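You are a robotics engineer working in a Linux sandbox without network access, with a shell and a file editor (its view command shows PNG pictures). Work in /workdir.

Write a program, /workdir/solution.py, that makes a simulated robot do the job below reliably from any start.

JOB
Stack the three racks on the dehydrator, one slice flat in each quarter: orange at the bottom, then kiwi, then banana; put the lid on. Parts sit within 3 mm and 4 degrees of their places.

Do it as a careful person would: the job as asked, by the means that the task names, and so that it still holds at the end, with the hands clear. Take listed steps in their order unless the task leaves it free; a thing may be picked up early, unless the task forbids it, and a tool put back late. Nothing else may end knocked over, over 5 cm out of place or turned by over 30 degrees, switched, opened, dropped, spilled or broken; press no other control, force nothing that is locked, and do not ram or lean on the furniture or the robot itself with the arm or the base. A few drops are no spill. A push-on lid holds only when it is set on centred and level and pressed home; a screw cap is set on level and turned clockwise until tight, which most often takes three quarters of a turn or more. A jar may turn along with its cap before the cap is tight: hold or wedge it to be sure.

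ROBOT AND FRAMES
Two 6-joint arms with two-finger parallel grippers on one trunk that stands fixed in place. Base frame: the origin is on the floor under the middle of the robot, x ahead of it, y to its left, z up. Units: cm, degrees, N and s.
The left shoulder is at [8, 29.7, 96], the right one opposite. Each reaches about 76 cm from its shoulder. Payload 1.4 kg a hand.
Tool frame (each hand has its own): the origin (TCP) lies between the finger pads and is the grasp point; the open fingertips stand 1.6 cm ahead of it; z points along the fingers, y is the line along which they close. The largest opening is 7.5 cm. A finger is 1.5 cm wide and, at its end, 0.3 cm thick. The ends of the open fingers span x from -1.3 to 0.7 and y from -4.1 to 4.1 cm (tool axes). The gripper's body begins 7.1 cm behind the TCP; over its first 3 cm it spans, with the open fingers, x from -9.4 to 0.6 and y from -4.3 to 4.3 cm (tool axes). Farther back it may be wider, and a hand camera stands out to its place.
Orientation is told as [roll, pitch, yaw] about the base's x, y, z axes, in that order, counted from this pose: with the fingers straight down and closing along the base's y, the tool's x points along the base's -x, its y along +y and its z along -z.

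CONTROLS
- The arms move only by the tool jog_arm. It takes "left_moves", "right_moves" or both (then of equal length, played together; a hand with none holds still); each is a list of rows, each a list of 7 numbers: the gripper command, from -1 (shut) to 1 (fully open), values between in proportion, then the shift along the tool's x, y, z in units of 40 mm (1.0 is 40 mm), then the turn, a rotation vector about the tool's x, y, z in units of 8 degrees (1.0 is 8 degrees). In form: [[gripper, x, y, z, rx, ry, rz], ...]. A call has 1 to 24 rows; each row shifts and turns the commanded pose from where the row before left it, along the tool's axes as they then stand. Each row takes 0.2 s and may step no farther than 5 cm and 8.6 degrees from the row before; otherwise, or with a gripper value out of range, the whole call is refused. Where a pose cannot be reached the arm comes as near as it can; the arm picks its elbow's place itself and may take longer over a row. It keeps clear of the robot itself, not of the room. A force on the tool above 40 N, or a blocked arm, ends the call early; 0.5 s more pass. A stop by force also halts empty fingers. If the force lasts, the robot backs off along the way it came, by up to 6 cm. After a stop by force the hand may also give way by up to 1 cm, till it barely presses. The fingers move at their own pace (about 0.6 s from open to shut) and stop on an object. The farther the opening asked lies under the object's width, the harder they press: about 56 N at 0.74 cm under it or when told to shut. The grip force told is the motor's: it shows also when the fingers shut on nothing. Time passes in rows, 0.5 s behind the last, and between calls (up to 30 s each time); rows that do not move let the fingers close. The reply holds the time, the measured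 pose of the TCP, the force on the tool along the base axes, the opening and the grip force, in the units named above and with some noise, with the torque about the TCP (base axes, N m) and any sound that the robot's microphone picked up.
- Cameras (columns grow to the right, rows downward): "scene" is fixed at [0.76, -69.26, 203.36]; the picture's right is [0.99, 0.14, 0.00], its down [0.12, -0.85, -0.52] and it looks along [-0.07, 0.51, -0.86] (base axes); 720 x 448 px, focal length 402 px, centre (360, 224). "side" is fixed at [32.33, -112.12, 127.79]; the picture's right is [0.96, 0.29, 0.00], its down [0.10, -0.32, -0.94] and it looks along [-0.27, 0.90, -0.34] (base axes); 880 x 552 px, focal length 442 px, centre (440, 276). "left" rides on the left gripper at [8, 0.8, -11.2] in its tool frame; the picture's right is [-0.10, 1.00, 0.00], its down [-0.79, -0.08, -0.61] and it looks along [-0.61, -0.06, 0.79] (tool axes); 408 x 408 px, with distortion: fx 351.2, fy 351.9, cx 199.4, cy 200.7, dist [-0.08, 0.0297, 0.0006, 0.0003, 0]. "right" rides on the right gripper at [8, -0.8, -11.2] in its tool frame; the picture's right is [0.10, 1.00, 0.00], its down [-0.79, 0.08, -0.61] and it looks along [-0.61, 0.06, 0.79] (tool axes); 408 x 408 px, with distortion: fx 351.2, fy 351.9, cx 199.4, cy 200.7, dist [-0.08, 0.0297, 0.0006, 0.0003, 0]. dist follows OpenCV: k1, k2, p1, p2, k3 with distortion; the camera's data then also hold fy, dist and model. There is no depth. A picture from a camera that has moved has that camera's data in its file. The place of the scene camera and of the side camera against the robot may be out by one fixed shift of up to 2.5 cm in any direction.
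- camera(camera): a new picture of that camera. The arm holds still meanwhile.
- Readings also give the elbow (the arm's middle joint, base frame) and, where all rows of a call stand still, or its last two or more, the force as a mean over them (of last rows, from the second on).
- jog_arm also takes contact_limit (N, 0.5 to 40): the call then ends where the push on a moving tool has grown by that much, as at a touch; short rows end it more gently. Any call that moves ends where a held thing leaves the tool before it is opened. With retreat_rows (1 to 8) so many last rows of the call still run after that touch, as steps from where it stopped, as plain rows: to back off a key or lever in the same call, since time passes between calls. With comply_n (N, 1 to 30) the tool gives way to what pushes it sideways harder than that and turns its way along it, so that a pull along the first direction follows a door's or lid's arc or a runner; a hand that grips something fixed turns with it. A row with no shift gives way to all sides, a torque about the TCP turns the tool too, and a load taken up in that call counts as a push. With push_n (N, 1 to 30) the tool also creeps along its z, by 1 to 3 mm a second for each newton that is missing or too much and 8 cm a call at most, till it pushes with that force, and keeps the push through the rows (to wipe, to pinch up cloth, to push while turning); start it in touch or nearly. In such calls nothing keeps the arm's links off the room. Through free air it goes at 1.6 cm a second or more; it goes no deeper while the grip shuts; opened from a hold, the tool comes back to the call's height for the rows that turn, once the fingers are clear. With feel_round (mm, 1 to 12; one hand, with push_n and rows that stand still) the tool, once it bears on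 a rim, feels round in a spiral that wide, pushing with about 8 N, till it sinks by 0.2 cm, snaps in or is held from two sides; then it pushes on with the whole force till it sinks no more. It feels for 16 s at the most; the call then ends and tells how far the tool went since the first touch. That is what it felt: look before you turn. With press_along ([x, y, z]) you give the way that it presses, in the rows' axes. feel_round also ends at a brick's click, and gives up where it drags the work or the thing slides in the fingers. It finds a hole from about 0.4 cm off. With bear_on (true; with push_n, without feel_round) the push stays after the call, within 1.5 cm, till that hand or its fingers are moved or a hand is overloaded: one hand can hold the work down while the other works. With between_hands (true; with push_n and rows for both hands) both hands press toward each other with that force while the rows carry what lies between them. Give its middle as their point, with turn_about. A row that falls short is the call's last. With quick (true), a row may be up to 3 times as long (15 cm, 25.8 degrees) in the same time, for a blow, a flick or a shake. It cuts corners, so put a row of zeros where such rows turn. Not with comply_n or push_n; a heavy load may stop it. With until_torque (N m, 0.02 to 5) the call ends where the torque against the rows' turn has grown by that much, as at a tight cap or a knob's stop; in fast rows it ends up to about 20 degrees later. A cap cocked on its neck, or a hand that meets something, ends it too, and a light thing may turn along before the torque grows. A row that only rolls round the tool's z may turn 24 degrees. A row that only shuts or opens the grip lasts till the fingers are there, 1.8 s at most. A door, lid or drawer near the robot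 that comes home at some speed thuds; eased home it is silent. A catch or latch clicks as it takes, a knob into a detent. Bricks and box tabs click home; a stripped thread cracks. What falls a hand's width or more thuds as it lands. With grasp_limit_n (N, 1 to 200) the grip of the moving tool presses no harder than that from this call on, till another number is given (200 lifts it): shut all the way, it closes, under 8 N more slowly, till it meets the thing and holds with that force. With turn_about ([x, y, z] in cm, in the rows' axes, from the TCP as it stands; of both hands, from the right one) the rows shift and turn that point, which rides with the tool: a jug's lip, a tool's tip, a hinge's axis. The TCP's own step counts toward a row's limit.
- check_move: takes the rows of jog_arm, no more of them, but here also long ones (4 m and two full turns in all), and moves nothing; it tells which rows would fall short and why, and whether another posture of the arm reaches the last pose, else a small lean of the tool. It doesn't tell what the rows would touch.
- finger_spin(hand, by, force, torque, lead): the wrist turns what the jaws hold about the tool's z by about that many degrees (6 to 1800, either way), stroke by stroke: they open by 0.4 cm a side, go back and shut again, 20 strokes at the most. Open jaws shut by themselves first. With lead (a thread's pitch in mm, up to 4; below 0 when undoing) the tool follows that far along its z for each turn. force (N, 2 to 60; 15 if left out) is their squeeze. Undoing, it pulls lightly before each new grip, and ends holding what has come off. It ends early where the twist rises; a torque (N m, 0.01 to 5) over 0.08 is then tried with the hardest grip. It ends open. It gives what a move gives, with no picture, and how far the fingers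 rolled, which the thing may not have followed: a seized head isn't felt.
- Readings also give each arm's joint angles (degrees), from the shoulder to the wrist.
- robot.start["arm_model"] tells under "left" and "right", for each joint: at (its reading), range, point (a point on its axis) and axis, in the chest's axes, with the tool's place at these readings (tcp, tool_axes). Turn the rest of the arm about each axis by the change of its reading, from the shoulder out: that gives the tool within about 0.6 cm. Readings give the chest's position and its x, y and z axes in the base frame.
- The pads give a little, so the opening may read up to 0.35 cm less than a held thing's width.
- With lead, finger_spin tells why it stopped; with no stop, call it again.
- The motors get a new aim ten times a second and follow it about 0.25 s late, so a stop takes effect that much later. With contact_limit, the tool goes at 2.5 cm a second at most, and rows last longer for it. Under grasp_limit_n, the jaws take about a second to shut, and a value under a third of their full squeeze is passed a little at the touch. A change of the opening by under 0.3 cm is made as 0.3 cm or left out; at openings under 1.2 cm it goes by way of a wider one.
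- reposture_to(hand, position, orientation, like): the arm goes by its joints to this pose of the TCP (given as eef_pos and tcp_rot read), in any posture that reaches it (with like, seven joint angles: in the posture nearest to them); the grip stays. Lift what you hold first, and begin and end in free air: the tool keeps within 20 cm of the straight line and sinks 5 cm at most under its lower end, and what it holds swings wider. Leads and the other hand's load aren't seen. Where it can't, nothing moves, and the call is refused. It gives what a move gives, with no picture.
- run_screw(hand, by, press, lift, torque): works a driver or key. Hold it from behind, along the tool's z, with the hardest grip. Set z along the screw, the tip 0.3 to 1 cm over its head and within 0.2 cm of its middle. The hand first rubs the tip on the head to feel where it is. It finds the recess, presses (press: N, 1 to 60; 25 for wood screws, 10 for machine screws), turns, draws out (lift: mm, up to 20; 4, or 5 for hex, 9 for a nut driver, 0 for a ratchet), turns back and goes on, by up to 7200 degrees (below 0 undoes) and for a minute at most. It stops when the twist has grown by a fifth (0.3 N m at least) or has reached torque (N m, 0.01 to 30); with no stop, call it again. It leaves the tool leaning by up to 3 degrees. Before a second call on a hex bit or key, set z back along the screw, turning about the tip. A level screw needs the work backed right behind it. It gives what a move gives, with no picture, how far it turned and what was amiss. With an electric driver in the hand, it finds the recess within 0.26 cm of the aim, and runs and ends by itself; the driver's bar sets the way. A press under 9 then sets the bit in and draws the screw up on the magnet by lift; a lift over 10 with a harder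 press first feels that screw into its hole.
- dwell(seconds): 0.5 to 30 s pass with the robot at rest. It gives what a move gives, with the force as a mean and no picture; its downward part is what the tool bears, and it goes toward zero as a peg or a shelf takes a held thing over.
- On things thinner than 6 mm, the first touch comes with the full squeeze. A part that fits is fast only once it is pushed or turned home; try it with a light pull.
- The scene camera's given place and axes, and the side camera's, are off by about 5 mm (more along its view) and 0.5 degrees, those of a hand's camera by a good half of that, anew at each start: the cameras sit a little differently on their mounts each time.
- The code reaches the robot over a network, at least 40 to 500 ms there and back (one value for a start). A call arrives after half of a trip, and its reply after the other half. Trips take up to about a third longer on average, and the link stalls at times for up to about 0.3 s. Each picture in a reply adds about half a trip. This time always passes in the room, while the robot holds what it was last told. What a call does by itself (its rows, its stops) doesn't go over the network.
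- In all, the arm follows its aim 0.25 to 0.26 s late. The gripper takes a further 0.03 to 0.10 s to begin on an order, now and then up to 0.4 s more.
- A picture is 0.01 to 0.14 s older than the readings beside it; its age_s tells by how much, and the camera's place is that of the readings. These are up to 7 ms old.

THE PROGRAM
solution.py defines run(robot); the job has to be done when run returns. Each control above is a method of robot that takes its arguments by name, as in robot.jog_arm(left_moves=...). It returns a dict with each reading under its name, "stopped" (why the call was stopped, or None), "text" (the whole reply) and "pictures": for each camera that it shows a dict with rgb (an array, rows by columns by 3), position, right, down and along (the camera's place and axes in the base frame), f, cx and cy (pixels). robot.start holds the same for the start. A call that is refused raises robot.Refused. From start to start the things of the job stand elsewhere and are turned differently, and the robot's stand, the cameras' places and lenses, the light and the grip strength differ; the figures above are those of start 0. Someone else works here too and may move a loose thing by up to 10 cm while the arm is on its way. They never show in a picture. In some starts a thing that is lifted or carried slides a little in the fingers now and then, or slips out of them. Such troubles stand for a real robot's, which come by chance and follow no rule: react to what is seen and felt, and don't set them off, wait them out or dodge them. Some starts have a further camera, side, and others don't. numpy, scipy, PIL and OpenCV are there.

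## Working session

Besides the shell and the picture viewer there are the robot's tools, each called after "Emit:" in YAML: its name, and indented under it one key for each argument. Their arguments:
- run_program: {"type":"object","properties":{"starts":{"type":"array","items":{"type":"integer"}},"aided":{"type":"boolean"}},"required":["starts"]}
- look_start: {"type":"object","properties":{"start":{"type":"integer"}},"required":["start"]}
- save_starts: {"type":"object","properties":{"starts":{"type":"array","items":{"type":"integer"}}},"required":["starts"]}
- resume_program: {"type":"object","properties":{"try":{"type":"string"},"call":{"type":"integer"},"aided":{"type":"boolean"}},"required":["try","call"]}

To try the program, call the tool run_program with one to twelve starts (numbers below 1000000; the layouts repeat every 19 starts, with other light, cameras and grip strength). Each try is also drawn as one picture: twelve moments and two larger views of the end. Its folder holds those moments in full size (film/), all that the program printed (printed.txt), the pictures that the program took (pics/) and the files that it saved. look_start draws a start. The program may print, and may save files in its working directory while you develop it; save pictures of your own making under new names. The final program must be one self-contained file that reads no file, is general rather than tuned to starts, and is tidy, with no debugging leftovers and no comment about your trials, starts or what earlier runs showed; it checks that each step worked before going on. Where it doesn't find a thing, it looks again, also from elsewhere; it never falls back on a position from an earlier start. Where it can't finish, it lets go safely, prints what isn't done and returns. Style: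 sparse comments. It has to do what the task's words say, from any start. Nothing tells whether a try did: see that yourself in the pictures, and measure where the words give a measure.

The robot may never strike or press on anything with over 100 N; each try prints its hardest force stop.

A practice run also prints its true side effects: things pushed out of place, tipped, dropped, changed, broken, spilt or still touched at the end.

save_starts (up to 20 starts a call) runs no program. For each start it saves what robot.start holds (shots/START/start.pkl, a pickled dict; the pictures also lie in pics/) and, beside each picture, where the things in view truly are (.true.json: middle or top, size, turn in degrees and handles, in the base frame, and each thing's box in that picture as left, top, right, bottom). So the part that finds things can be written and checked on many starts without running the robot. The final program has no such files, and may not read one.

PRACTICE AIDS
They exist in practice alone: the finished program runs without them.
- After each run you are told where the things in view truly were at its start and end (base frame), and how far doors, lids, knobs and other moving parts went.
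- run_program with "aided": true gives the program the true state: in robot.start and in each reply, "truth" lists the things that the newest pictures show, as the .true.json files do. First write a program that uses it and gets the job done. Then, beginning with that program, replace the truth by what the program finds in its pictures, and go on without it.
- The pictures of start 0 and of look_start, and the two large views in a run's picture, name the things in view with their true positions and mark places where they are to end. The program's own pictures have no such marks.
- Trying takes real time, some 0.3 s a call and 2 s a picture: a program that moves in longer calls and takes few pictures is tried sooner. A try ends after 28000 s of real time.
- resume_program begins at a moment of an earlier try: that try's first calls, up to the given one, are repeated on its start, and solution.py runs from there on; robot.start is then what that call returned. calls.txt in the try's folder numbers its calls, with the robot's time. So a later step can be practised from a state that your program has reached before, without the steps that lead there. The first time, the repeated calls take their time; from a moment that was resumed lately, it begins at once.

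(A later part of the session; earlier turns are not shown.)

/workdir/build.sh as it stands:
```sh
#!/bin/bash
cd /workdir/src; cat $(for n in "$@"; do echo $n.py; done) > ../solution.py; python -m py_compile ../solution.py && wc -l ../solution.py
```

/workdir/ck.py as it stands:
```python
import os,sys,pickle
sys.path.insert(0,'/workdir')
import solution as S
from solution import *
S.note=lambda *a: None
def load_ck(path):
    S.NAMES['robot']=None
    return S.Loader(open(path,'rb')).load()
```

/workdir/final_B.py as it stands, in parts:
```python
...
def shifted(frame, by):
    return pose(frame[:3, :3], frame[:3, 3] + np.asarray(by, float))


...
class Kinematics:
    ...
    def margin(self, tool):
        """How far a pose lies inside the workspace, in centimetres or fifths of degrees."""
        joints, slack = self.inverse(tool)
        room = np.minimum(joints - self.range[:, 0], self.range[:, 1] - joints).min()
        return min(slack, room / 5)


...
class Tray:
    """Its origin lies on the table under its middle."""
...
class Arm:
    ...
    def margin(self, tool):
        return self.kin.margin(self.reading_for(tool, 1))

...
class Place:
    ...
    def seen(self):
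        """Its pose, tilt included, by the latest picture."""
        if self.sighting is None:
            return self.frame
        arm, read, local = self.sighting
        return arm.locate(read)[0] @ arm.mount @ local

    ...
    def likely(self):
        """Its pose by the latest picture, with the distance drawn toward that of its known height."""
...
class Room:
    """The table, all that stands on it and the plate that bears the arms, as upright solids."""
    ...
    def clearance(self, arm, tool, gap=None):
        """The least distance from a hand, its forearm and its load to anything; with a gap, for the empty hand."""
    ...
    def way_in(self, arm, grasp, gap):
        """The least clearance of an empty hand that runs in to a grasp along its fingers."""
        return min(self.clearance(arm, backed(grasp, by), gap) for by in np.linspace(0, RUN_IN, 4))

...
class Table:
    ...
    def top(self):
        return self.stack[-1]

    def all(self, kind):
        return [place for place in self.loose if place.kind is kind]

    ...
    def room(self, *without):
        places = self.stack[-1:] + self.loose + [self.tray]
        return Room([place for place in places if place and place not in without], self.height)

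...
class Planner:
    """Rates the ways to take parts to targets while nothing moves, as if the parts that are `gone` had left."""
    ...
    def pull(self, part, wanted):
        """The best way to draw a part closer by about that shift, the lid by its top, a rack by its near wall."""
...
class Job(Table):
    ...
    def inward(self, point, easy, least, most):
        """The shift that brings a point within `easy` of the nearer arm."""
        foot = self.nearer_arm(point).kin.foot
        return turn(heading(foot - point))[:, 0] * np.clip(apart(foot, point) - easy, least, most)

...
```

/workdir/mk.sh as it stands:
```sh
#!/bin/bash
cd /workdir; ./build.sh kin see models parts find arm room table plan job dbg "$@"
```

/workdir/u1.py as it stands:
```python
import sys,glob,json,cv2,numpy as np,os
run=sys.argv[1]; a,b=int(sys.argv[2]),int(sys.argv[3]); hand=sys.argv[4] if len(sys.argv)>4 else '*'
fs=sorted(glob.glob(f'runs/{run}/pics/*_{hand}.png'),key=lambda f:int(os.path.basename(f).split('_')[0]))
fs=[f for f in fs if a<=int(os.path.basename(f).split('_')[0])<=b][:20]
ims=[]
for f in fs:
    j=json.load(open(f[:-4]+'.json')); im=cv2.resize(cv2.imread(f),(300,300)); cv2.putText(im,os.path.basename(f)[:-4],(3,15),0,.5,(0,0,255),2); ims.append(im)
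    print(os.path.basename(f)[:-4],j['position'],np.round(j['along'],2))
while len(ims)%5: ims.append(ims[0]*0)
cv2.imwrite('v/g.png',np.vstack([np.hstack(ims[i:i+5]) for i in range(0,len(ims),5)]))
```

Emit:
run_program:
  starts: [245,1,6,15]
  aided: true

```text
start 245: the program ran to its end; ended at 357 s after 177 calls; force stops 0; side effects: none; picture: runs/046_start245/film.png
truly, at the start (base frame, cm): dehydrator base middle [53.8, 21.7, 78.2], turned -106.0 degrees; drying rack middle [53.9, 42.9, 76.0], turned -101.0 degrees; orange slice middle [57.9, 4.8, 75.0], turned 81.0 degrees; orange slice middle [56.7, -2.5, 75.0], turned 131.0 degrees; orange slice middle [55.5, -9.8, 75.0], turned -179.0 degrees; orange slice middle [54.4, -17.1, 75.0], turned -129.0 degrees; drying rack middle [77.8, 41.2, 76.0], turned -92.0 degrees; kiwi slice middle [51.0, 5.9, 75.0], turned 81.0 degrees; kiwi slice middle [49.8, -1.4, 75.0], turned 131.0 degrees; kiwi slice middle [48.6, -8.7, 75.0], turned -179.0 degrees; kiwi slice middle [47.5, -16.0, 75.0], turned -129.0 degrees; drying rack middle [64.1, 73.0, 76.0], turned -47.0 degrees; banana slice middle [45.0, 6.9, 75.1], turned 81.0 degrees; banana slice middle [41.5, -1.5, 75.1], turned 93.0 degrees; banana slice middle [42.0, -9.5, 75.1], turned 158.0 degrees; banana slice middle [39.6, -16.5, 75.1], turned -108.0 degrees
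truly, at the end (base frame, cm): dehydrator base middle [53.8, 21.7, 78.2], turned -106.0 degrees; drying rack middle [53.9, 42.9, 76.0], turned -101.0 degrees; orange slice middle [57.9, 4.8, 75.0], turned 81.0 degrees; orange slice middle [56.7, -2.5, 75.0], turned 131.0 degrees; orange slice middle [55.5, -9.8, 75.0], turned -179.0 degrees; orange slice middle [54.4, -17.1, 75.0], turned -129.0 degrees; drying rack middle [77.8, 41.2, 76.0], turned -92.0 degrees; kiwi slice middle [51.0, 5.9, 75.0], turned 81.0 degrees; kiwi slice middle [49.8, -1.4, 75.0], turned 131.0 degrees; kiwi slice middle [48.6, -8.7, 75.0], turned -179.0 degrees; kiwi slice middle [47.5, -16.0, 75.0], turned -129.0 degrees; drying rack middle [64.1, 73.0, 76.0], turned -47.0 degrees; banana slice middle [45.0, 6.9, 75.1], turned 81.0 degrees; banana slice middle [41.5, -1.5, 75.1], turned 93.0 degrees; banana slice middle [42.0, -9.5, 75.1], turned 158.0 degrees; banana slice middle [39.6, -16.5, 75.1], turned -108.0 degrees

start 1: the program ran to its end; ended at 366 s after 180 calls; force stops 0; side effects: none; picture: runs/046_start1/film.png
truly, at the start (base frame, cm): dehydrator base middle [50.6, 27.7, 78.2], turned -89.0 degrees; drying rack middle [48.6, 51.5, 76.0], turned -94.0 degrees; orange slice middle [56.1, 9.2, 75.0], turned 87.0 degrees; orange slice middle [55.8, 1.8, 75.0], turned 137.0 degrees; orange slice middle [55.4, -5.6, 75.0], turned -173.0 degrees; orange slice middle [55.0, -13.0, 75.0], turned -123.0 degrees; drying rack middle [72.8, 58.5, 76.0], turned -177.0 degrees; kiwi slice middle [49.1, 9.6, 75.0], turned 87.0 degrees; kiwi slice middle [48.8, 2.2, 75.0], turned 137.0 degrees; kiwi slice middle [48.4, -5.2, 75.0], turned -173.0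 degrees; kiwi slice middle [48.0, -12.6, 75.0], turned -123.0 degrees; drying rack middle [49.1, 74.2, 76.0], turned -15.0 degrees; banana slice middle [43.2, 9.9, 75.1], turned 87.0 degrees; banana slice middle [42.8, 2.5, 75.1], turned 137.0 degrees; banana slice middle [42.4, -4.9, 75.1], turned -173.0 degrees; banana slice middle [42.0, -12.3, 75.1], turned -123.0 degrees
truly, at the end (base frame, cm): dehydrator base middle [50.6, 27.7, 78.2], turned -89.0 degrees; drying rack middle [48.6, 51.5, 76.0], turned -94.0 degrees; orange slice middle [56.1, 9.2, 75.0], turned 87.0 degrees; orange slice middle [55.8, 1.8, 75.0], turned 137.0 degrees; orange slice middle [55.4, -5.6, 75.0], turned -173.0 degrees; orange slice middle [55.0, -13.0, 75.0], turned -123.0 degrees; drying rack middle [72.8, 58.5, 76.0], turned -177.0 degrees; kiwi slice middle [49.1, 9.6, 75.0], turned 87.0 degrees; kiwi slice middle [48.8, 2.2, 75.0], turned 137.0 degrees; kiwi slice middle [48.4, -5.2, 75.0], turned -173.0 degrees; kiwi slice middle [48.0, -12.6, 75.0], turned -123.0 degrees; drying rack middle [49.1, 74.2, 76.0], turned -15.0 degrees; banana slice middle [43.2, 9.9, 75.1], turned 87.0 degrees; banana slice middle [42.8, 2.5, 75.1], turned 137.0 degrees; banana slice middle [42.4, -4.9, 75.1], turned -173.0 degrees; banana slice middle [42.0, -12.3, 75.1], turned -123.0 degrees

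start 6: the program ran to its end; ended at 328 s after 189 calls; force stops 0; side effects: none; picture: runs/046_start6/film.png
truly, at the start (base frame, cm): dehydrator base middle [53.6, 19.1, 78.2], turned -82.0 degrees; drying rack middle [47.8, 40.6, 76.0], turned -86.0 degrees; orange slice middle [57.2, 1.4, 75.0], turned 92.0 degrees; orange slice middle [57.5, -6.0, 75.0], turned 142.0 degrees; orange slice middle [57.7, -13.3, 75.0], turned -168.0 degrees; orange slice middle [58.0, -20.7, 75.0], turned -118.0 degrees; drying rack middle [72.1, 43.9, 76.0], turned 17.0 degrees; kiwi slice middle [50.2, 1.2, 75.0], turned 92.0 degrees; kiwi slice middle [50.5, -6.2, 75.0], turned 142.0 degrees; kiwi slice middle [50.7, -13.6, 75.0], turned -168.0 degrees; kiwi slice middle [51.0, -21.0, 75.0], turned -118.0 degrees; drying rack middle [46.9, 62.8, 76.0], turned -101.0 degrees; banana slice middle [44.2, 1.0, 75.1], turned 92.0 degrees; banana slice middle [44.5, -6.4, 75.1], turned 142.0 degrees; banana slice middle [44.7, -13.8, 75.1], turned -168.0 degrees; banana slice middle [45.0, -21.2, 75.1], turned -118.0 degrees
truly, at the end (base frame, cm): dehydrator base middle [53.6, 19.1, 78.2], turned -82.0 degrees; drying rack middle [47.8, 40.6, 76.0], turned -86.0 degrees; orange slice middle [56.8, 1.3, 75.0], turned 91.0 degrees; orange slice middle [57.0, -6.1, 75.0], turned 141.0 degrees; orange slice middle [57.2, -13.5, 75.0], turned -169.0 degrees; orange slice middle [57.3, -20.9, 75.0], turned -119.0 degrees; drying rack middle [72.1, 43.9, 76.0], turned 17.0 degrees; kiwi slice middle [49.8, 1.1, 75.0], turned 91.0 degrees; kiwi slice middle [50.0, -6.3, 75.0], turned 141.0 degrees; kiwi slice middle [50.2, -13.7, 75.0], turned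 -169.0 degrees; kiwi slice middle [50.3, -21.1, 75.0], turned -119.0 degrees; drying rack middle [46.9, 62.8, 76.0], turned -101.0 degrees; banana slice middle [43.8, 1.0, 75.1], turned 91.0 degrees; banana slice middle [44.0, -6.4, 75.1], turned 141.0 degrees; banana slice middle [44.2, -13.8, 75.1], turned -169.0 degrees; banana slice middle [44.3, -21.2, 75.1], turned -119.0 degrees

start 15: the program ran to its end; ended at 383 s after 176 calls; force stops 0; side effects: none; picture: runs/046_start15/film.png
truly, at the start (base frame, cm): dehydrator base middle [52.0, 30.3, 78.2], turned -96.0 degrees; drying rack middle [50.4, 51.8, 76.0], turned -96.0 degrees; orange slice middle [55.0, 12.2, 75.0], turned 89.0 degrees; orange slice middle [54.9, 4.8, 75.0], turned 139.0 degrees; orange slice middle [54.8, -2.6, 75.0], turned -171.0 degrees; orange slice middle [54.7, -10.0, 75.0], turned -121.0 degrees; drying rack middle [71.6, 53.1, 76.0], turned -99.0 degrees; kiwi slice middle [48.0, 12.3, 75.0], turned 89.0 degrees; kiwi slice middle [47.9, 4.9, 75.0], turned 139.0 degrees; kiwi slice middle [47.8, -2.5, 75.0], turned -171.0 degrees; kiwi slice middle [47.7, -9.9, 75.0], turned -121.0 degrees; drying rack middle [50.4, 72.3, 76.0], turned -90.0 degrees; banana slice middle [40.7, 11.2, 75.1], turned 47.0 degrees; banana slice middle [41.9, 5.0, 75.1], turned 139.0 degrees; banana slice middle [41.8, -2.4, 75.1], turned -171.0 degrees; banana slice middle [41.7, -9.8, 75.1], turned -121.0 degrees
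truly, at the end (base frame, cm): dehydrator base middle [52.0, 30.3, 78.2], turned -96.0 degrees; drying rack middle [50.4, 51.8, 76.0], turned -96.0 degrees; orange slice middle [55.0, 12.2, 75.0], turned 89.0 degrees; orange slice middle [54.9, 4.8, 75.0], turned 139.0 degrees; orange slice middle [54.8, -2.6, 75.0], turned -171.0 degrees; orange slice middle [54.7, -10.0, 75.0], turned -121.0 degrees; drying rack middle [71.6, 53.1, 76.0], turned -99.0 degrees; kiwi slice middle [48.0, 12.3, 75.0], turned 89.0 degrees; kiwi slice middle [47.9, 4.9, 75.0], turned 139.0 degrees; kiwi slice middle [47.8, -2.5, 75.0], turned -171.0 degrees; kiwi slice middle [47.7, -9.9, 75.0], turned -121.0 degrees; drying rack middle [50.4, 72.3, 76.0], turned -90.0 degrees; banana slice middle [40.7, 11.2, 75.1], turned 47.0 degrees; banana slice middle [41.9, 5.0, 75.1], turned 139.0 degrees; banana slice middle [41.8, -2.4, 75.1], turned -171.0 degrees; banana slice middle [41.7, -9.8, 75.1], turned -121.0 degrees
```

```bash
cd /workdir && cp final_B.py solution.py; for s in 245 1 6 15; do echo $s; grep -E "LID|TRY|none|TROUBLE|Error" runs/046_start$s/notes.txt | cut -c1-230 | sed 's/pressed \[[^]]*\]//'; done
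```

```text
245
[59 151 p25] LID [ 78.52 -19.07  75.47] 50.08 73.32
[71 168 p29] TRY 40 -90 0 off 0 r 61.06  [-1.1, -0.1, 5.9] hand [-1.49 -0.34 -0.1 ] lid [-0.88 -0.25  0.01] 0.55
[81 182 p33] TRY 48 -90 0 off 0 r 59.92  [-1.4, -1.2, 4.0] hand [-2.41 -0.51 -1.4 ] lid [-0.04 -0.03 -0.01] -0.02
[92 198 p37] TRY 33 -110 0 off -0.28 r 59.98  [-0.5, 1.0, 6.3] hand [-2.48 -0.55 -1.16] lid [-0.07 -0.05 -0.  ] -0.03
[102 215 p41] TRY 42 -45 0 off 0 r 60.33  [-1.6, 0.3, 5.8] hand [-1.1  -0.28 -0.1 ] lid [-0.65 -0.15  0.02] 0.33
[112 231 p45] TRY 48 -48 1.25 off 0.34 r 59.05  [-1.3, -0.2, 5.1] hand [-1.45 -0.31 -0.54] lid [-0.01 -0.01  0.01] -0.01
[122 252 p49] TRY 46 35 1.60 off 0.65 r 59.14  [-0.8, 0.2, 4.8] hand [-1.72 -0.19 -0.66] lid [-0.    0.03 -0.  ] 0.04
[132 269 p53] TRY 52 -40 1.30 off 0.39 r 58.94  [-1.3, 0.0, 4.3] hand [-1.4  -0.38 -0.52] lid [-0.   -0.01  0.01] -0.00
[143 288 p57] TRY 44 -25 2.20 off 0.93 r 59.21  [-2.8, 0.6, 8.2] hand [-1.36 -0.38 -0.72] lid [ 0.02 -0.01 -0.  ] -0.01
[153 307 p61] TRY 47 0 0 off 0 r 60.07  [0.4, 0.7, 5.5] hand [-1.01 -0.1  -0.12] lid [ 0.03 -0.02 -0.  ] -0.01
[164 328 p65] TRY 44 0 0 off 0 r 60.16  [-5.4, -0.6, 9.0] hand [-0.67 -0.15 -0.13] lid [ 0.55  0.08 -0.01] 0.01
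[175 348 p69] TRY 41 0 0 off 0 r 60.45  [-2.6, -0.9, 10.8] hand [-0.7  -0.18 -0.09] lid [-0.14  0.04 -0.02] 0.07
1
[59 147 p25] LID [ 77.51 -10.19  75.46] -6.33 74.20
[70 162 p29] TRY 40 -90 0 off 0 r 62.94  [-0.3, 0.5, 5.2] hand [-1.33 -0.49 -0.18] lid [-0.91 -0.28  0.05] -0.57
[82 179 p33] TRY 48 -90 0 off 0 r 61.83  [-0.7, -0.3, 3.9] hand [-2.17 -0.83 -1.51] lid [-0.02  0.06  0.01] 0.08
[93 195 p37] TRY 33 -110 0 off -0.40 r 61.99  [0.1, -0.1, 4.9] hand [-2.54 -0.77 -1.22] lid [-0.03 -0.12  0.05] -0.06
[104 212 p41] TRY 42 -45 0 off 0 r 62.32  [-1.2, 1.2, 6.1] hand [-0.84 -0.2  -0.22] lid [-0.61 -0.27  0.01] -0.89
[114 233 p45] TRY 48 48 1.25 off 0.29 r 61.04  [-1.4, 0.3, 3.8] hand [-1.35 -0.11 -0.4 ] lid [0.07 0.06 0.05] 0.01
[125 255 p49] TRY 46 35 1.60 off 0.75 r 61.13  [-1.0, 0.1, 5.3] hand [-0.96  0.05 -0.16] lid [-0.    0.01  0.01] 0.02
[136 278 p53] TRY 52 40 1.30 off 0.41 r 61.10  [0.0, -0.3, 4.7] hand [-1.07 -0.11 -0.32] lid [-0.    0.01  0.  ] 0.00
[146 298 p57] TRY 44 25 2.20 off 1.10 r 60.73  [-2.9, -1.0, 8.5] hand [-1.57 -0.11 -0.65] lid [-0.07 -0.5   0.06] -0.32
[157 318 p61] TRY 47 0 0 off 0 r 61.09  [-0.5, -0.3, 4.5] hand [-0.86 -0.15 -0.15] lid [-0.11 -0.55 -0.  ] -0.36
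[168 338 p65] TRY 44 0 0 off 0 r 60.86  [-4.8, -1.9, 7.4] hand [-0.9  -0.19 -0.14] lid [-0.12 -0.65  0.01] -0.43
[178 357 p69] TRY 41 0 0 off 0 r 60.50  [-1.1, -0.2, 7.8] hand [-0.93 -0.14 -0.07] lid [-0.63 -0.22  0.  ] -1.30
6
[58 135 p25] LID [ 77.44 -16.38  75.34] 16.09 72.72
[73 152 p31] TRY 40 -90 0 off 0 r 63.42  [-3.2, -1.0, 5.9] hand [-1.09 -0.44 -0.08] lid [-0.66  0.05 -0.01] 2.36
[89 172 p37] TRY 48 -90 0 off 0 r 62.29  [-0.8, 0.5, 4.1] hand [-1.76 -0.79 -1.11] lid [ 0.   -0.03 -0.02] 0.03
[104 190 p43] TRY 33 -110 0 off -0.42 r 62.42  [0.3, 0.4, 3.8] hand [-1.6  -0.6  -0.13] lid [-0.67  0.13 -0.  ] 2.93
[115 205 p47] TRY 42 -45 0 off 0 r 61.90  [-3.7, 0.0, 7.6] hand [-0.94 -0.31 -0.1 ] lid [-0.47  0.01  0.01] 1.74
[125 220 p51] TRY 48 -48 1.25 off 0.20 r 60.76  [-0.9, 0.8, 4.3] hand [-1.04 -0.38 -0.01] lid [-0.   -0.04  0.01] -0.02
[135 235 p55] TRY 46 -35 1.60 off 0.67 r 60.78  [-2.0, 0.9, 5.3] hand [-0.99 -0.49 -0.11] lid [-0.01 -0.02  0.01] 0.00
[145 250 p59] TRY 52 -40 1.30 off 0.34 r 60.59  [-1.6, -0.1, 4.1] hand [-0.94 -0.32 -0.09] lid [-0.   -0.01  0.  ] -0.00
[155 266 p63] TRY 44 -25 2.20 off 1.05 r 60.46  [-4.8, -2.1, 7.6] hand [-0.9  -0.41 -0.04] lid [-0.05  0.23 -0.01] 0.19
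[165 284 p67] TRY 47 0 0 off 0 r 61.08  [-0.9, 0.4, 4.0] hand [-0.89 -0.29 -0.11] lid [-0.05  0.24 -0.  ] 0.20
[176 302 p71] TRY 44 0 0 off 0 r 61.08  [-5.0, -1.1, 8.3] hand [-0.78 -0.33 -0.06] lid [-0.01 -0.06  0.02] -0.02
[187 320 p75] TRY 41 0 0 off 0 r 61.37  [-4.7, -0.8, 9.5] hand [-0.86 -0.24 -0.06] lid [-0.36  0.07 -0.  ] 1.30
15
[59 153 p25] LID [75.47 -3.56 75.45] 9.23 74.34
[69 168 p29] TRY 40 -90 0 off 0 r 64.21  [-2.0, 0.4, 5.6] hand [-1.27 -0.46 -0.12] lid [-0.51 -0.4   0.02] -1.32
[79 183 p33] TRY 48 -90 0 off 0 r 63.36  [-0.9, -0.2, 3.7] hand [-2.2  -0.82 -1.48] lid [-0.02  0.    0.03] 0.03
[89 199 p37] TRY 33 -110 0 off -0.49 r 63.26  [-0.9, 0.0, 3.0] hand [-2.57 -0.96 -1.1 ] lid [-0.01 -0.42  0.05] -0.23
[100 218 p41] TRY 42 -45 0 off 0 r 63.58  [-4.6, -0.6, 5.9] hand [-0.98 -0.36 -0.15] lid [-0.53 -0.5  -0.  ] -1.78
[110 241 p45] TRY 48 48 1.25 off 0.22 r 62.32  [-1.8, 0.2, 3.9] hand [-1.71 -0.28 -0.68] lid [-0.02 -0.02 -0.02] -0.05
[120 263 p49] TRY 46 35 1.60 off 0.69 r 62.33  [-1.9, -0.1, 4.7] hand [-1.69 -0.24 -0.67] lid [-0.03 -0.01  0.  ] -0.00
[132 288 p53] TRY 52 40 1.30 off 0.36 r 62.11  [-1.6, -0.2, 5.5] hand [-0.9  -0.11 -0.19] lid [0.01 0.01 0.01] 0.02
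[143 311 p57] TRY 44 25 2.20 off 1.07 r 62.12  [-4.7, -2.6, 7.7] hand [-1.53 -0.31 -0.69] lid [-0.01 -0.    0.  ] -0.01
[154 333 p61] TRY 47 0 0 off 0 r 62.67  [-0.5, 0.7, 4.2] hand [-0.82 -0.33 -0.08] lid [-0.01 -0.01  0.  ] -0.02
[164 353 p65] TRY 44 0 0 off 0 r 62.75  [-4.8, -1.5, 7.3] hand [-0.92 -0.2  -0.08] lid [-0.04 -0.32 -0.01] -0.22
[174 374 p69] TRY 41 0 0 off 0 r 62.57  [-2.7, 0.1, 8.2] hand [-0.79 -0.25 -0.04] lid [-0.47 -0.34  0.04] -1.41
```

```bash
cd /workdir && ./mk.sh && cat > u3.py <<'E'
from ck import *
for c in (558,562,566):
    job=load_ck(f'runs/043_start228/ck{c}.pkl'); lid=job.all(Lid)[0]; arm=job.left
    g=job.mishaps[-1]; print(lid.centre, lid.likely[:3,3], lid.seen[:3,3])
    goal=shifted(g,lid.likely[:3,3]-lid.centre)
    print('margin',arm.margin(g),arm.margin(goal),'way',job.room(lid).way_in(arm,g,5.5), 'clear', job.room(lid).clearance(arm,g,5.5), Room([],job.height).clearance(arm,g,5.5))
    p=Planner(job).pull(lid,job.inward(lid.centre,62,5.5,17.5)); print(p and (p.merit,(p.end-p.start)[:3,3]))
print(job.tray.centre,job.tray.yaw,Tray.half,lid.yaw,job.top.centre)
E
python3 u3.py; python3 u1.py 044_start247 560 700 | tail -22
```

```text
2402 ../solution.py
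[72.69  4.07 75.4 ] [73.12  4.03 75.47] [72.88  4.13 75.55]
margin 0.3848651885024168 -0.02085724882610407 way 0.5192001734998861 clear 0.5192001734998861 1.3919970860106958
(np.float64(5.8998493813754145), array([-1.69,  1.5 ,  0.01]))
[72.7   4.16 75.37] [73.21  4.08 75.47] [72.87  4.22 75.56]
margin 0.39343725521470674 -0.08799593903938074 way 0.48692129376185456 clear 0.48692129376185456 1.358820887060125
(np.float64(5.9049303527301795), array([-1.69,  1.5 ,  0.01]))
[72.71  4.24 75.34] [73.21  4.2  75.43] [72.91  4.33 75.51]
margin 0.415018132473854 -0.049956395014888244 way 0.5347148024195132 clear 0.5347148024195132 1.3632787237007364
(np.float64(5.907453695561944), array([-1.69,  1.5 ,  0.01]))
[51.37 -1.17 73.85] 96.29030987453584 [15.6 11.1] 8.329785741416492 [50.58 28.25 88.69]
560_left [56.93, 1.12, 89.68] [ 0.69  0.36 -0.63]
563_left [35.17, 30.16, 108.02] [ 0.71 -0.09 -0.7 ]
565_left [54.0, 13.47, 80.09] [ 0.91 -0.42  0.02]
567_left [35.32, 30.27, 108.25] [ 0.71 -0.09 -0.7 ]
570_left [54.18, 13.54, 80.26] [ 0.91 -0.42  0.01]
572_left [35.51, 30.33, 108.14] [ 0.71 -0.09 -0.7 ]
574_left [54.08, 13.75, 80.22] [ 0.91 -0.42  0.02]
576_left [35.03, 30.24, 108.09] [ 0.71 -0.09 -0.7 ]
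578_left [54.11, 13.5, 80.16] [ 0.91 -0.42  0.01]
580_left [35.2, 30.28, 108.09] [ 0.7  -0.09 -0.7 ]
582_left [54.18, 13.61, 80.09] [ 0.91 -0.42  0.02]
585_left [35.28, 30.37, 108.09] [ 0.7  -0.09 -0.71]
587_left [54.23, 13.7, 79.99] [ 0.91 -0.42  0.01]
589_left [35.23, 30.28, 108.18] [ 0.71 -0.09 -0.7 ]
591_left [54.12, 13.63, 80.02] [ 0.91 -0.42  0.02]
593_left [35.29, 30.42, 108.09] [ 0.7  -0.09 -0.71]
595_left [54.27, 13.53, 80.08] [ 0.91 -0.42  0.01]
597_left [35.2, 30.15, 107.87] [ 0.71 -0.09 -0.7 ]
600_left [54.2, 13.48, 80.1] [ 0.91 -0.42  0.02]
```

View /workdir/v/g.png

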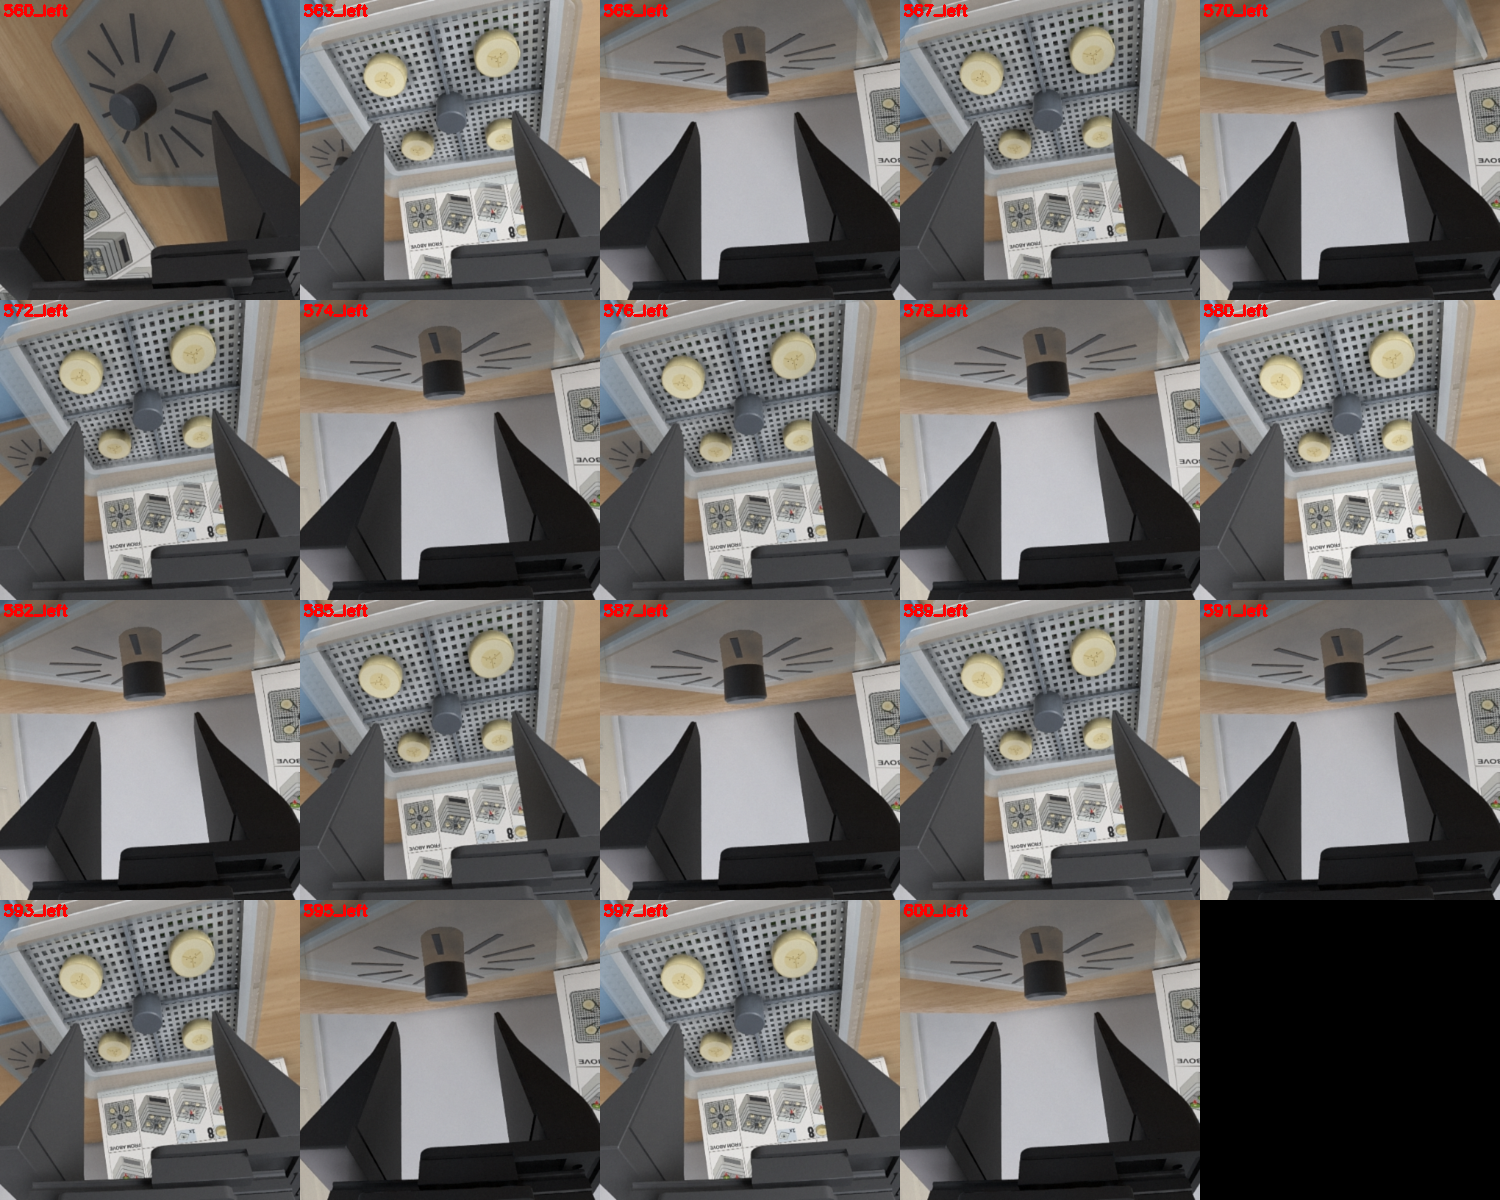

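```bash
cd /workdir && cat k1.py; for r in 043_start221 041_start221 $(ls runs | grep -E "^0(3[4-8]|4[01])_start(12|31|50|69|88|107|126|145|164|183|202)$"); do [ -f runs/$r/notes.txt ] && { echo $r; grep -E "PULL base|drawn .*T|sits" runs/$r/notes.txt | cut -c1-170; }; done | head -70
```

```text
from ck import *
from tools import rundir
import sys,glob,pickle
np.set_printoptions(precision=1,suppress=True)
rows=[]
for r in map(int,sys.argv[1:]):
  for d in sorted(glob.glob('runs/%03d_start*'%r)):
    cks=sorted(glob.glob(d+'/ck*.pkl'),key=lambda p:int(p.split('ck')[-1][:-4]))
    job=load_ck(cks[-1])
    if len(job.stack)<4: continue
    L=pickle.load(open(d+'/log.pkl','rb')); T=[x['truth'] for n,k,x in L if x.get('truth')]
    base=[t for TT in T for t in TT if 'base' in t['name']][-1]; B=np.array(base['centre'])
    racks=sorted([t for t in T[-1] if 'rack' in t['name'] and np.hypot(*(t['centre']-B)[:2])<9],key=lambda t:t['centre'][2])
    if len(racks)<3: continue
    R=turn(-heading(B-job.left.kin.foot))
    tr=np.array([R@(t['centre']-B) for t in racks])[:,:2]*10
    es=np.array([R@(p.centre-job.stack[0].centre) for p in job.stack[1:4]])[:,:2]*10
    print(d[5:],'%.0f'%apart(B,job.left.kin.foot),'true',*tr,' est',*es, 'P'*(not job.stack[0].sighting))
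    if job.stack[0].sighting: rows.append((tr,es))
tr,es=map(np.array,zip(*rows))
np.set_printoptions(precision=2)
print('true mean',tr.mean(0).ravel(),'sd',tr.std(0).ravel()); print('err mean',(es-tr).mean(0).ravel(),'sd',(es-tr).std(0).ravel())
043_start221
[81 189 p28] sits [-0.09 -0.07  0.1 ] [0.12 0.08 0.09 0.12] T[56.9, 2.6, 83.8] 87 t0 T[56.8, 2.7, 78.2] 87 t0
[81 189 p28] PULL base [-3.44 -0.62  0.  ] [58.07  2.56 80.41] T[56.8, 2.7, 78.2] 87 t0
[102 215 p29] drawn [54.72  2.   80.41] T[53.9, 2.3, 78.2] 87 t0
[108 222 p31] sits [ 0.12 -0.33  0.04] [0.05 0.04 0.04 0.05] T[53.8, 2.2, 83.8] 87 t0 T[53.9, 2.3, 78.2] 87 t0
[258 530 p56] sits [ 0.02 -0.01  0.07] [0.08 0.11 0.06 0.04] T[53.8, 2.2, 83.8] 87 t0 T[53.9, 2.3, 78.2] 87 t0
[264 537 p58] sits [-0.08 -0.18  0.09] [0.1  0.13 0.09 0.06] T[53.8, 2.2, 83.8] 87 t0 T[53.9, 2.3, 78.2] 87 t0
[427 878 p91] sits [-0.02  0.06  0.04] [0.02 0.04 0.06 0.04] T[53.9, 2.2, 87.1] 87 t0 T[53.9, 2.3, 78.2] 87 t0
[433 886 p93] sits [-0.06  0.06  0.01] [ 0.02  0.01 -0.01  0.  ] T[53.9, 2.2, 87.1] 87 t0 T[53.9, 2.3, 78.2] 87 t0
[730 1476 p152] sits [0.18 0.02 0.35] [-0.03  0.27  0.73  0.44] T[54.0, 2.2, 90.4] 87 t0 T[53.9, 2.3, 78.2] 87 t0
[784 1591 p163] sits [-0.02 -0.03  0.01] [ 0.01  0.04  0.01 -0.02] T[53.7, 2.1, 90.4] 87 t0 T[53.9, 2.3, 78.2] 87 t0
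[793 1612 p165] sits [-0.06  0.13  0.01] [0.02 0.02 0.01 0.01] T[53.7, 2.1, 90.4] 87 t0 T[53.9, 2.3, 78.2] 87 t0
034_start69
[84 179 p29] sits [0.01 0.02 0.09] [0.12 0.08 0.07 0.11] T[56.9, 2.6, 83.8] 87 t0 T[56.8, 2.7, 78.2] 87 t0
[84 179 p29] PULL base [-2.94 -0.6   0.  ] [58.07  2.71 81.34] T[56.8, 2.7, 78.2] 87 t0
[104 201 p30] drawn [55.46  2.46 81.34] T[54.6, 2.6, 78.2] 87 t0
[104 201 p30] PULL base [-0.89 -0.46  0.  ] [55.46  2.46 81.34] T[54.6, 2.6, 78.2] 87 t0
[118 217 p31] drawn [54.9   2.13 81.34] T[54.1, 2.4, 78.2] 87 t0
[124 223 p33] sits [ 0.22 -0.3   0.06] [0.07 0.04 0.05 0.07] T[54.0, 2.4, 83.8] 87 t0 T[54.1, 2.4, 78.2] 87 t0
[311 568 p70] sits [-0.01 -0.05  0.1 ] [0.11 0.12 0.09 0.07] T[54.0, 2.4, 83.8] 87 t0 T[54.1, 2.4, 78.2] 87 t0
[317 574 p72] sits [0.04 0.09 0.05] [0.02 0.07 0.07 0.03] T[54.0, 2.4, 83.8] 87 t0 T[54.1, 2.4, 78.2] 87 t0
[550 964 p115] sits [-0.02 -0.07  0.05] [0.04 0.05 0.06 0.05] T[54.1, 2.3, 87.1] 87 t0 T[54.1, 2.4, 78.2] 87 t0
[556 970 p117] sits [ 0.16 -0.19  0.02] [0.01 0.03 0.02 0.  ] T[54.1, 2.3, 87.1] 87 t0 T[54.1, 2.4, 78.2] 87 t0
034_start88
035_start88
[78 148 p3] sits [0.02 0.01 0.21] [0.24 0.18 0.18 0.23] T[64.6, 0.3, 83.9] 87 t0 T[64.5, 0.3, 78.2] 87 t0
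[78 148 p3] PULL base [-9.5  -0.14  0.  ] [65.85  0.66 81.65] T[64.5, 0.3, 78.2] 87 t0
[119 191 p4] drawn [56.51  0.56 81.65] T[55.7, 0.5, 78.2] 86 t0
[119 191 p4] PULL base [-1.    0.01  0.  ] [56.51  0.56 81.65] T[55.7, 0.5, 78.2] 86 t0
[135 208 p5] drawn [55.77  0.59 81.65] T[55.7, 0.5, 78.2] 86 t0
[141 214 p7] sits [0.03 0.02 0.38] [0.01 0.37 0.74 0.39] T[54.8, 0.5, 84.2] 86 t2 T[55.7, 0.5, 78.2] 86 t0
[201 304 p18] sits [-0.04 -0.01  0.05] [0.07 0.1  0.03 0.  ] T[55.8, 0.6, 83.8] 86 t0 T[55.7, 0.5, 78.2] 86 t0
[201 304 p18] PULL base [-1.   -0.03  0.  ] [56.64  0.84 81.67] T[55.7, 0.5, 78.2] 86 t0
[216 321 p19] drawn [56.15  0.81 81.67] T[55.5, 0.6, 78.2] 86 t0
[222 326 p21] sits [-0.03 -0.15  0.09] [0.1  0.13 0.08 0.05] T[55.4, 0.7, 83.8] 86 t0 T[55.5, 0.6, 78.2] 86 t0
036_start88
037_start107
[87 189 p30] sits [ 0.04 -0.05  0.13] [0.16 0.13 0.09 0.13] T[56.9, 2.7, 83.8] 87 t0 T[56.8, 2.7, 78.2] 87 t0
[87 189 p30] PULL base [-2.95 -0.53  0.  ] [58.03  2.51 80.73] T[56.8, 2.7, 78.2] 87 t0
[106 212 p31] drawn [55.49  2.07 80.73] T[54.7, 2.6, 78.2] 87 t0
[112 218 p33] sits [ 0.31 -0.26  0.07] [0.07 0.05 0.06 0.08] T[54.6, 2.5, 83.8] 87 t0 T[54.7, 2.6, 78.2] 87 t0
[287 535 p66] sits [-0.09 -0.    0.08] [0.09 0.11 0.07 0.05] T[54.6, 2.5, 83.8] 87 t0 T[54.7, 2.6, 78.2] 87 t0
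[293 542 p68] sits [-0.12 -0.01  0.02] [0.03 0.03 0.01 0.01] T[54.6, 2.5, 83.8] 87 t0 T[54.7, 2.6, 78.2] 87 t0
[585 1031 p119] sits [ 0.08 -0.02  0.1 ] [0.09 0.09 0.11 0.11] T[54.6, 2.5, 87.1] 87 t0 T[54.7, 2.6, 78.2] 87 t0
[591 1038 p121] sits [0.01 0.01 0.06] [0.06 0.08 0.06 0.05] T[54.6, 2.5, 87.1] 87 t0 T[54.7, 2.6, 78.2] 87 t0
[878 1597 p166] sits [-0.03 -0.03  0.12] [0.13 0.13 0.12 0.11] T[54.7, 2.5, 90.4] 87 t0 T[54.7, 2.6, 78.2] 87 t0
[884 1606 p168] sits [-0.15  0.03  0.04] [0.08 0.03 0.01 0.06] T[54.7, 2.5, 90.4] 87 t0 T[54.7, 2.6, 78.2] 87 t0
037_start126
[84 176 p28] sits [-0.03 -0.01  0.13] [0.14 0.1  0.12 0.16] T[56.9, 2.7, 83.8] 87 t0 T[56.8, 2.7, 78.2] 87 t0
[84 176 p28] PULL base [-3.45 -0.6   0.  ] [58.09  2.51 80.49] T[56.8, 2.7, 78.2] 87 t0
[104 198 p29] drawn [55.09  2.11 80.49] T[54.3, 2.5, 78.2] 87 t0
[110 204 p31] sits [ 0.22 -0.31  0.08] [0.1  0.07 0.07 0.1 ] T[54.2, 2.4, 83.8] 87 t0 T[54.3, 2.5, 78.2] 87 t0
[301 535 p61] sits [ 0.08 -0.07  0.12] [0.14 0.14 0.09 0.1 ] T[54.2, 2.4, 83.8] 87 t0 T[54.3, 2.5, 78.2] 87 t0
[307 540 p63] sits [ 0.06 -0.07  0.06] [0.03 0.11 0.09 0.01] T[54.2, 2.4, 83.8] 87 t0 T[54.3, 2.5, 78.2] 87 t0
037_start69
[83 178 p29] sits [-0.05 -0.02  0.11] [0.13 0.08 0.08 0.13] T[56.9, 2.6, 83.8] 87 t0 T[56.8, 2.7, 78.2] 87 t0
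[83 178 p29] PULL base [-2.95 -0.53  0.  ] [58.    2.51 80.64] T[56.8, 2.7, 78.2] 87 t0
[103 200 p30] drawn [55.53  2.23 80.64] T[54.7, 2.5, 78.2] 87 t0
[109 206 p32] sits [ 0.07 -0.21 -0.  ] [-0.01 -0.    0.01  0.  ] T[54.7, 2.4, 83.8] 87 t0 T[54.7, 2.5, 78.2] 87 t0
[271 512 p62] sits [ 0.03 -0.01  0.06] [0.07 0.09 0.05 0.03] T[54.7, 2.4, 83.8] 87 t0 T[54.7, 2.5, 78.2] 87 t0
[277 518 p64] sits [-0.03 -0.1   0.03] [0.04 0.06 0.03 0.01] T[54.7, 2.4, 83.8] 87 t0 T[54.7, 2.5, 78.2] 87 t0
[515 915 p107] sits [ 0.03 -0.03  0.09] [0.08 0.09 0.11 0.1 ] T[54.7, 2.3, 87.1] 87 t0 T[54.7, 2.5, 78.2] 87 t0
[521 921 p109] sits [-0.04 -0.06  0.04] [0.04 0.06 0.03 0.02] T[54.7, 2.3, 87.1] 87 t0 T[54.7, 2.5, 78.2] 87 t0
037_start88
[104 216 p31] sits [-0.    0.02  0.09] [0.13 0.08 0.05 0.1 ] T[65.0, -0.1, 83.8] 85 t0 T[64.9, -0.1, 78.2] 85 t0
[104 216 p31] PULL base [-11.     0.22   0.  ] [66.36  0.13 81.54] T[64.9, -0.1, 78.2] 85 t0
[145 259 p32] drawn [55.45  0.39 81.54] T[54.5, 0.5, 78.2] 83 t0
[151 266 p34] sits [ 0.15 -0.26  0.11] [0.12 0.09 0.1  0.12] T[54.4, 0.4, 83.8] 83 t0 T[54.5, 0.5, 78.2] 83 t0
[403 652 p77] sits [-0.04 -0.06  0.01] [ 0.02  0.03  0.   -0.  ] T[54.4, 0.4, 83.8] 83 t0 T[54.5, 0.5, 78.2] 83 t0
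[409 658 p79] sits [0.01 0.01 0.03] [0.03 0.05 0.03 0.02] T[54.4, 0.4, 83.8] 83 t0 T[54.5, 0.5, 78.2] 83 t0
```

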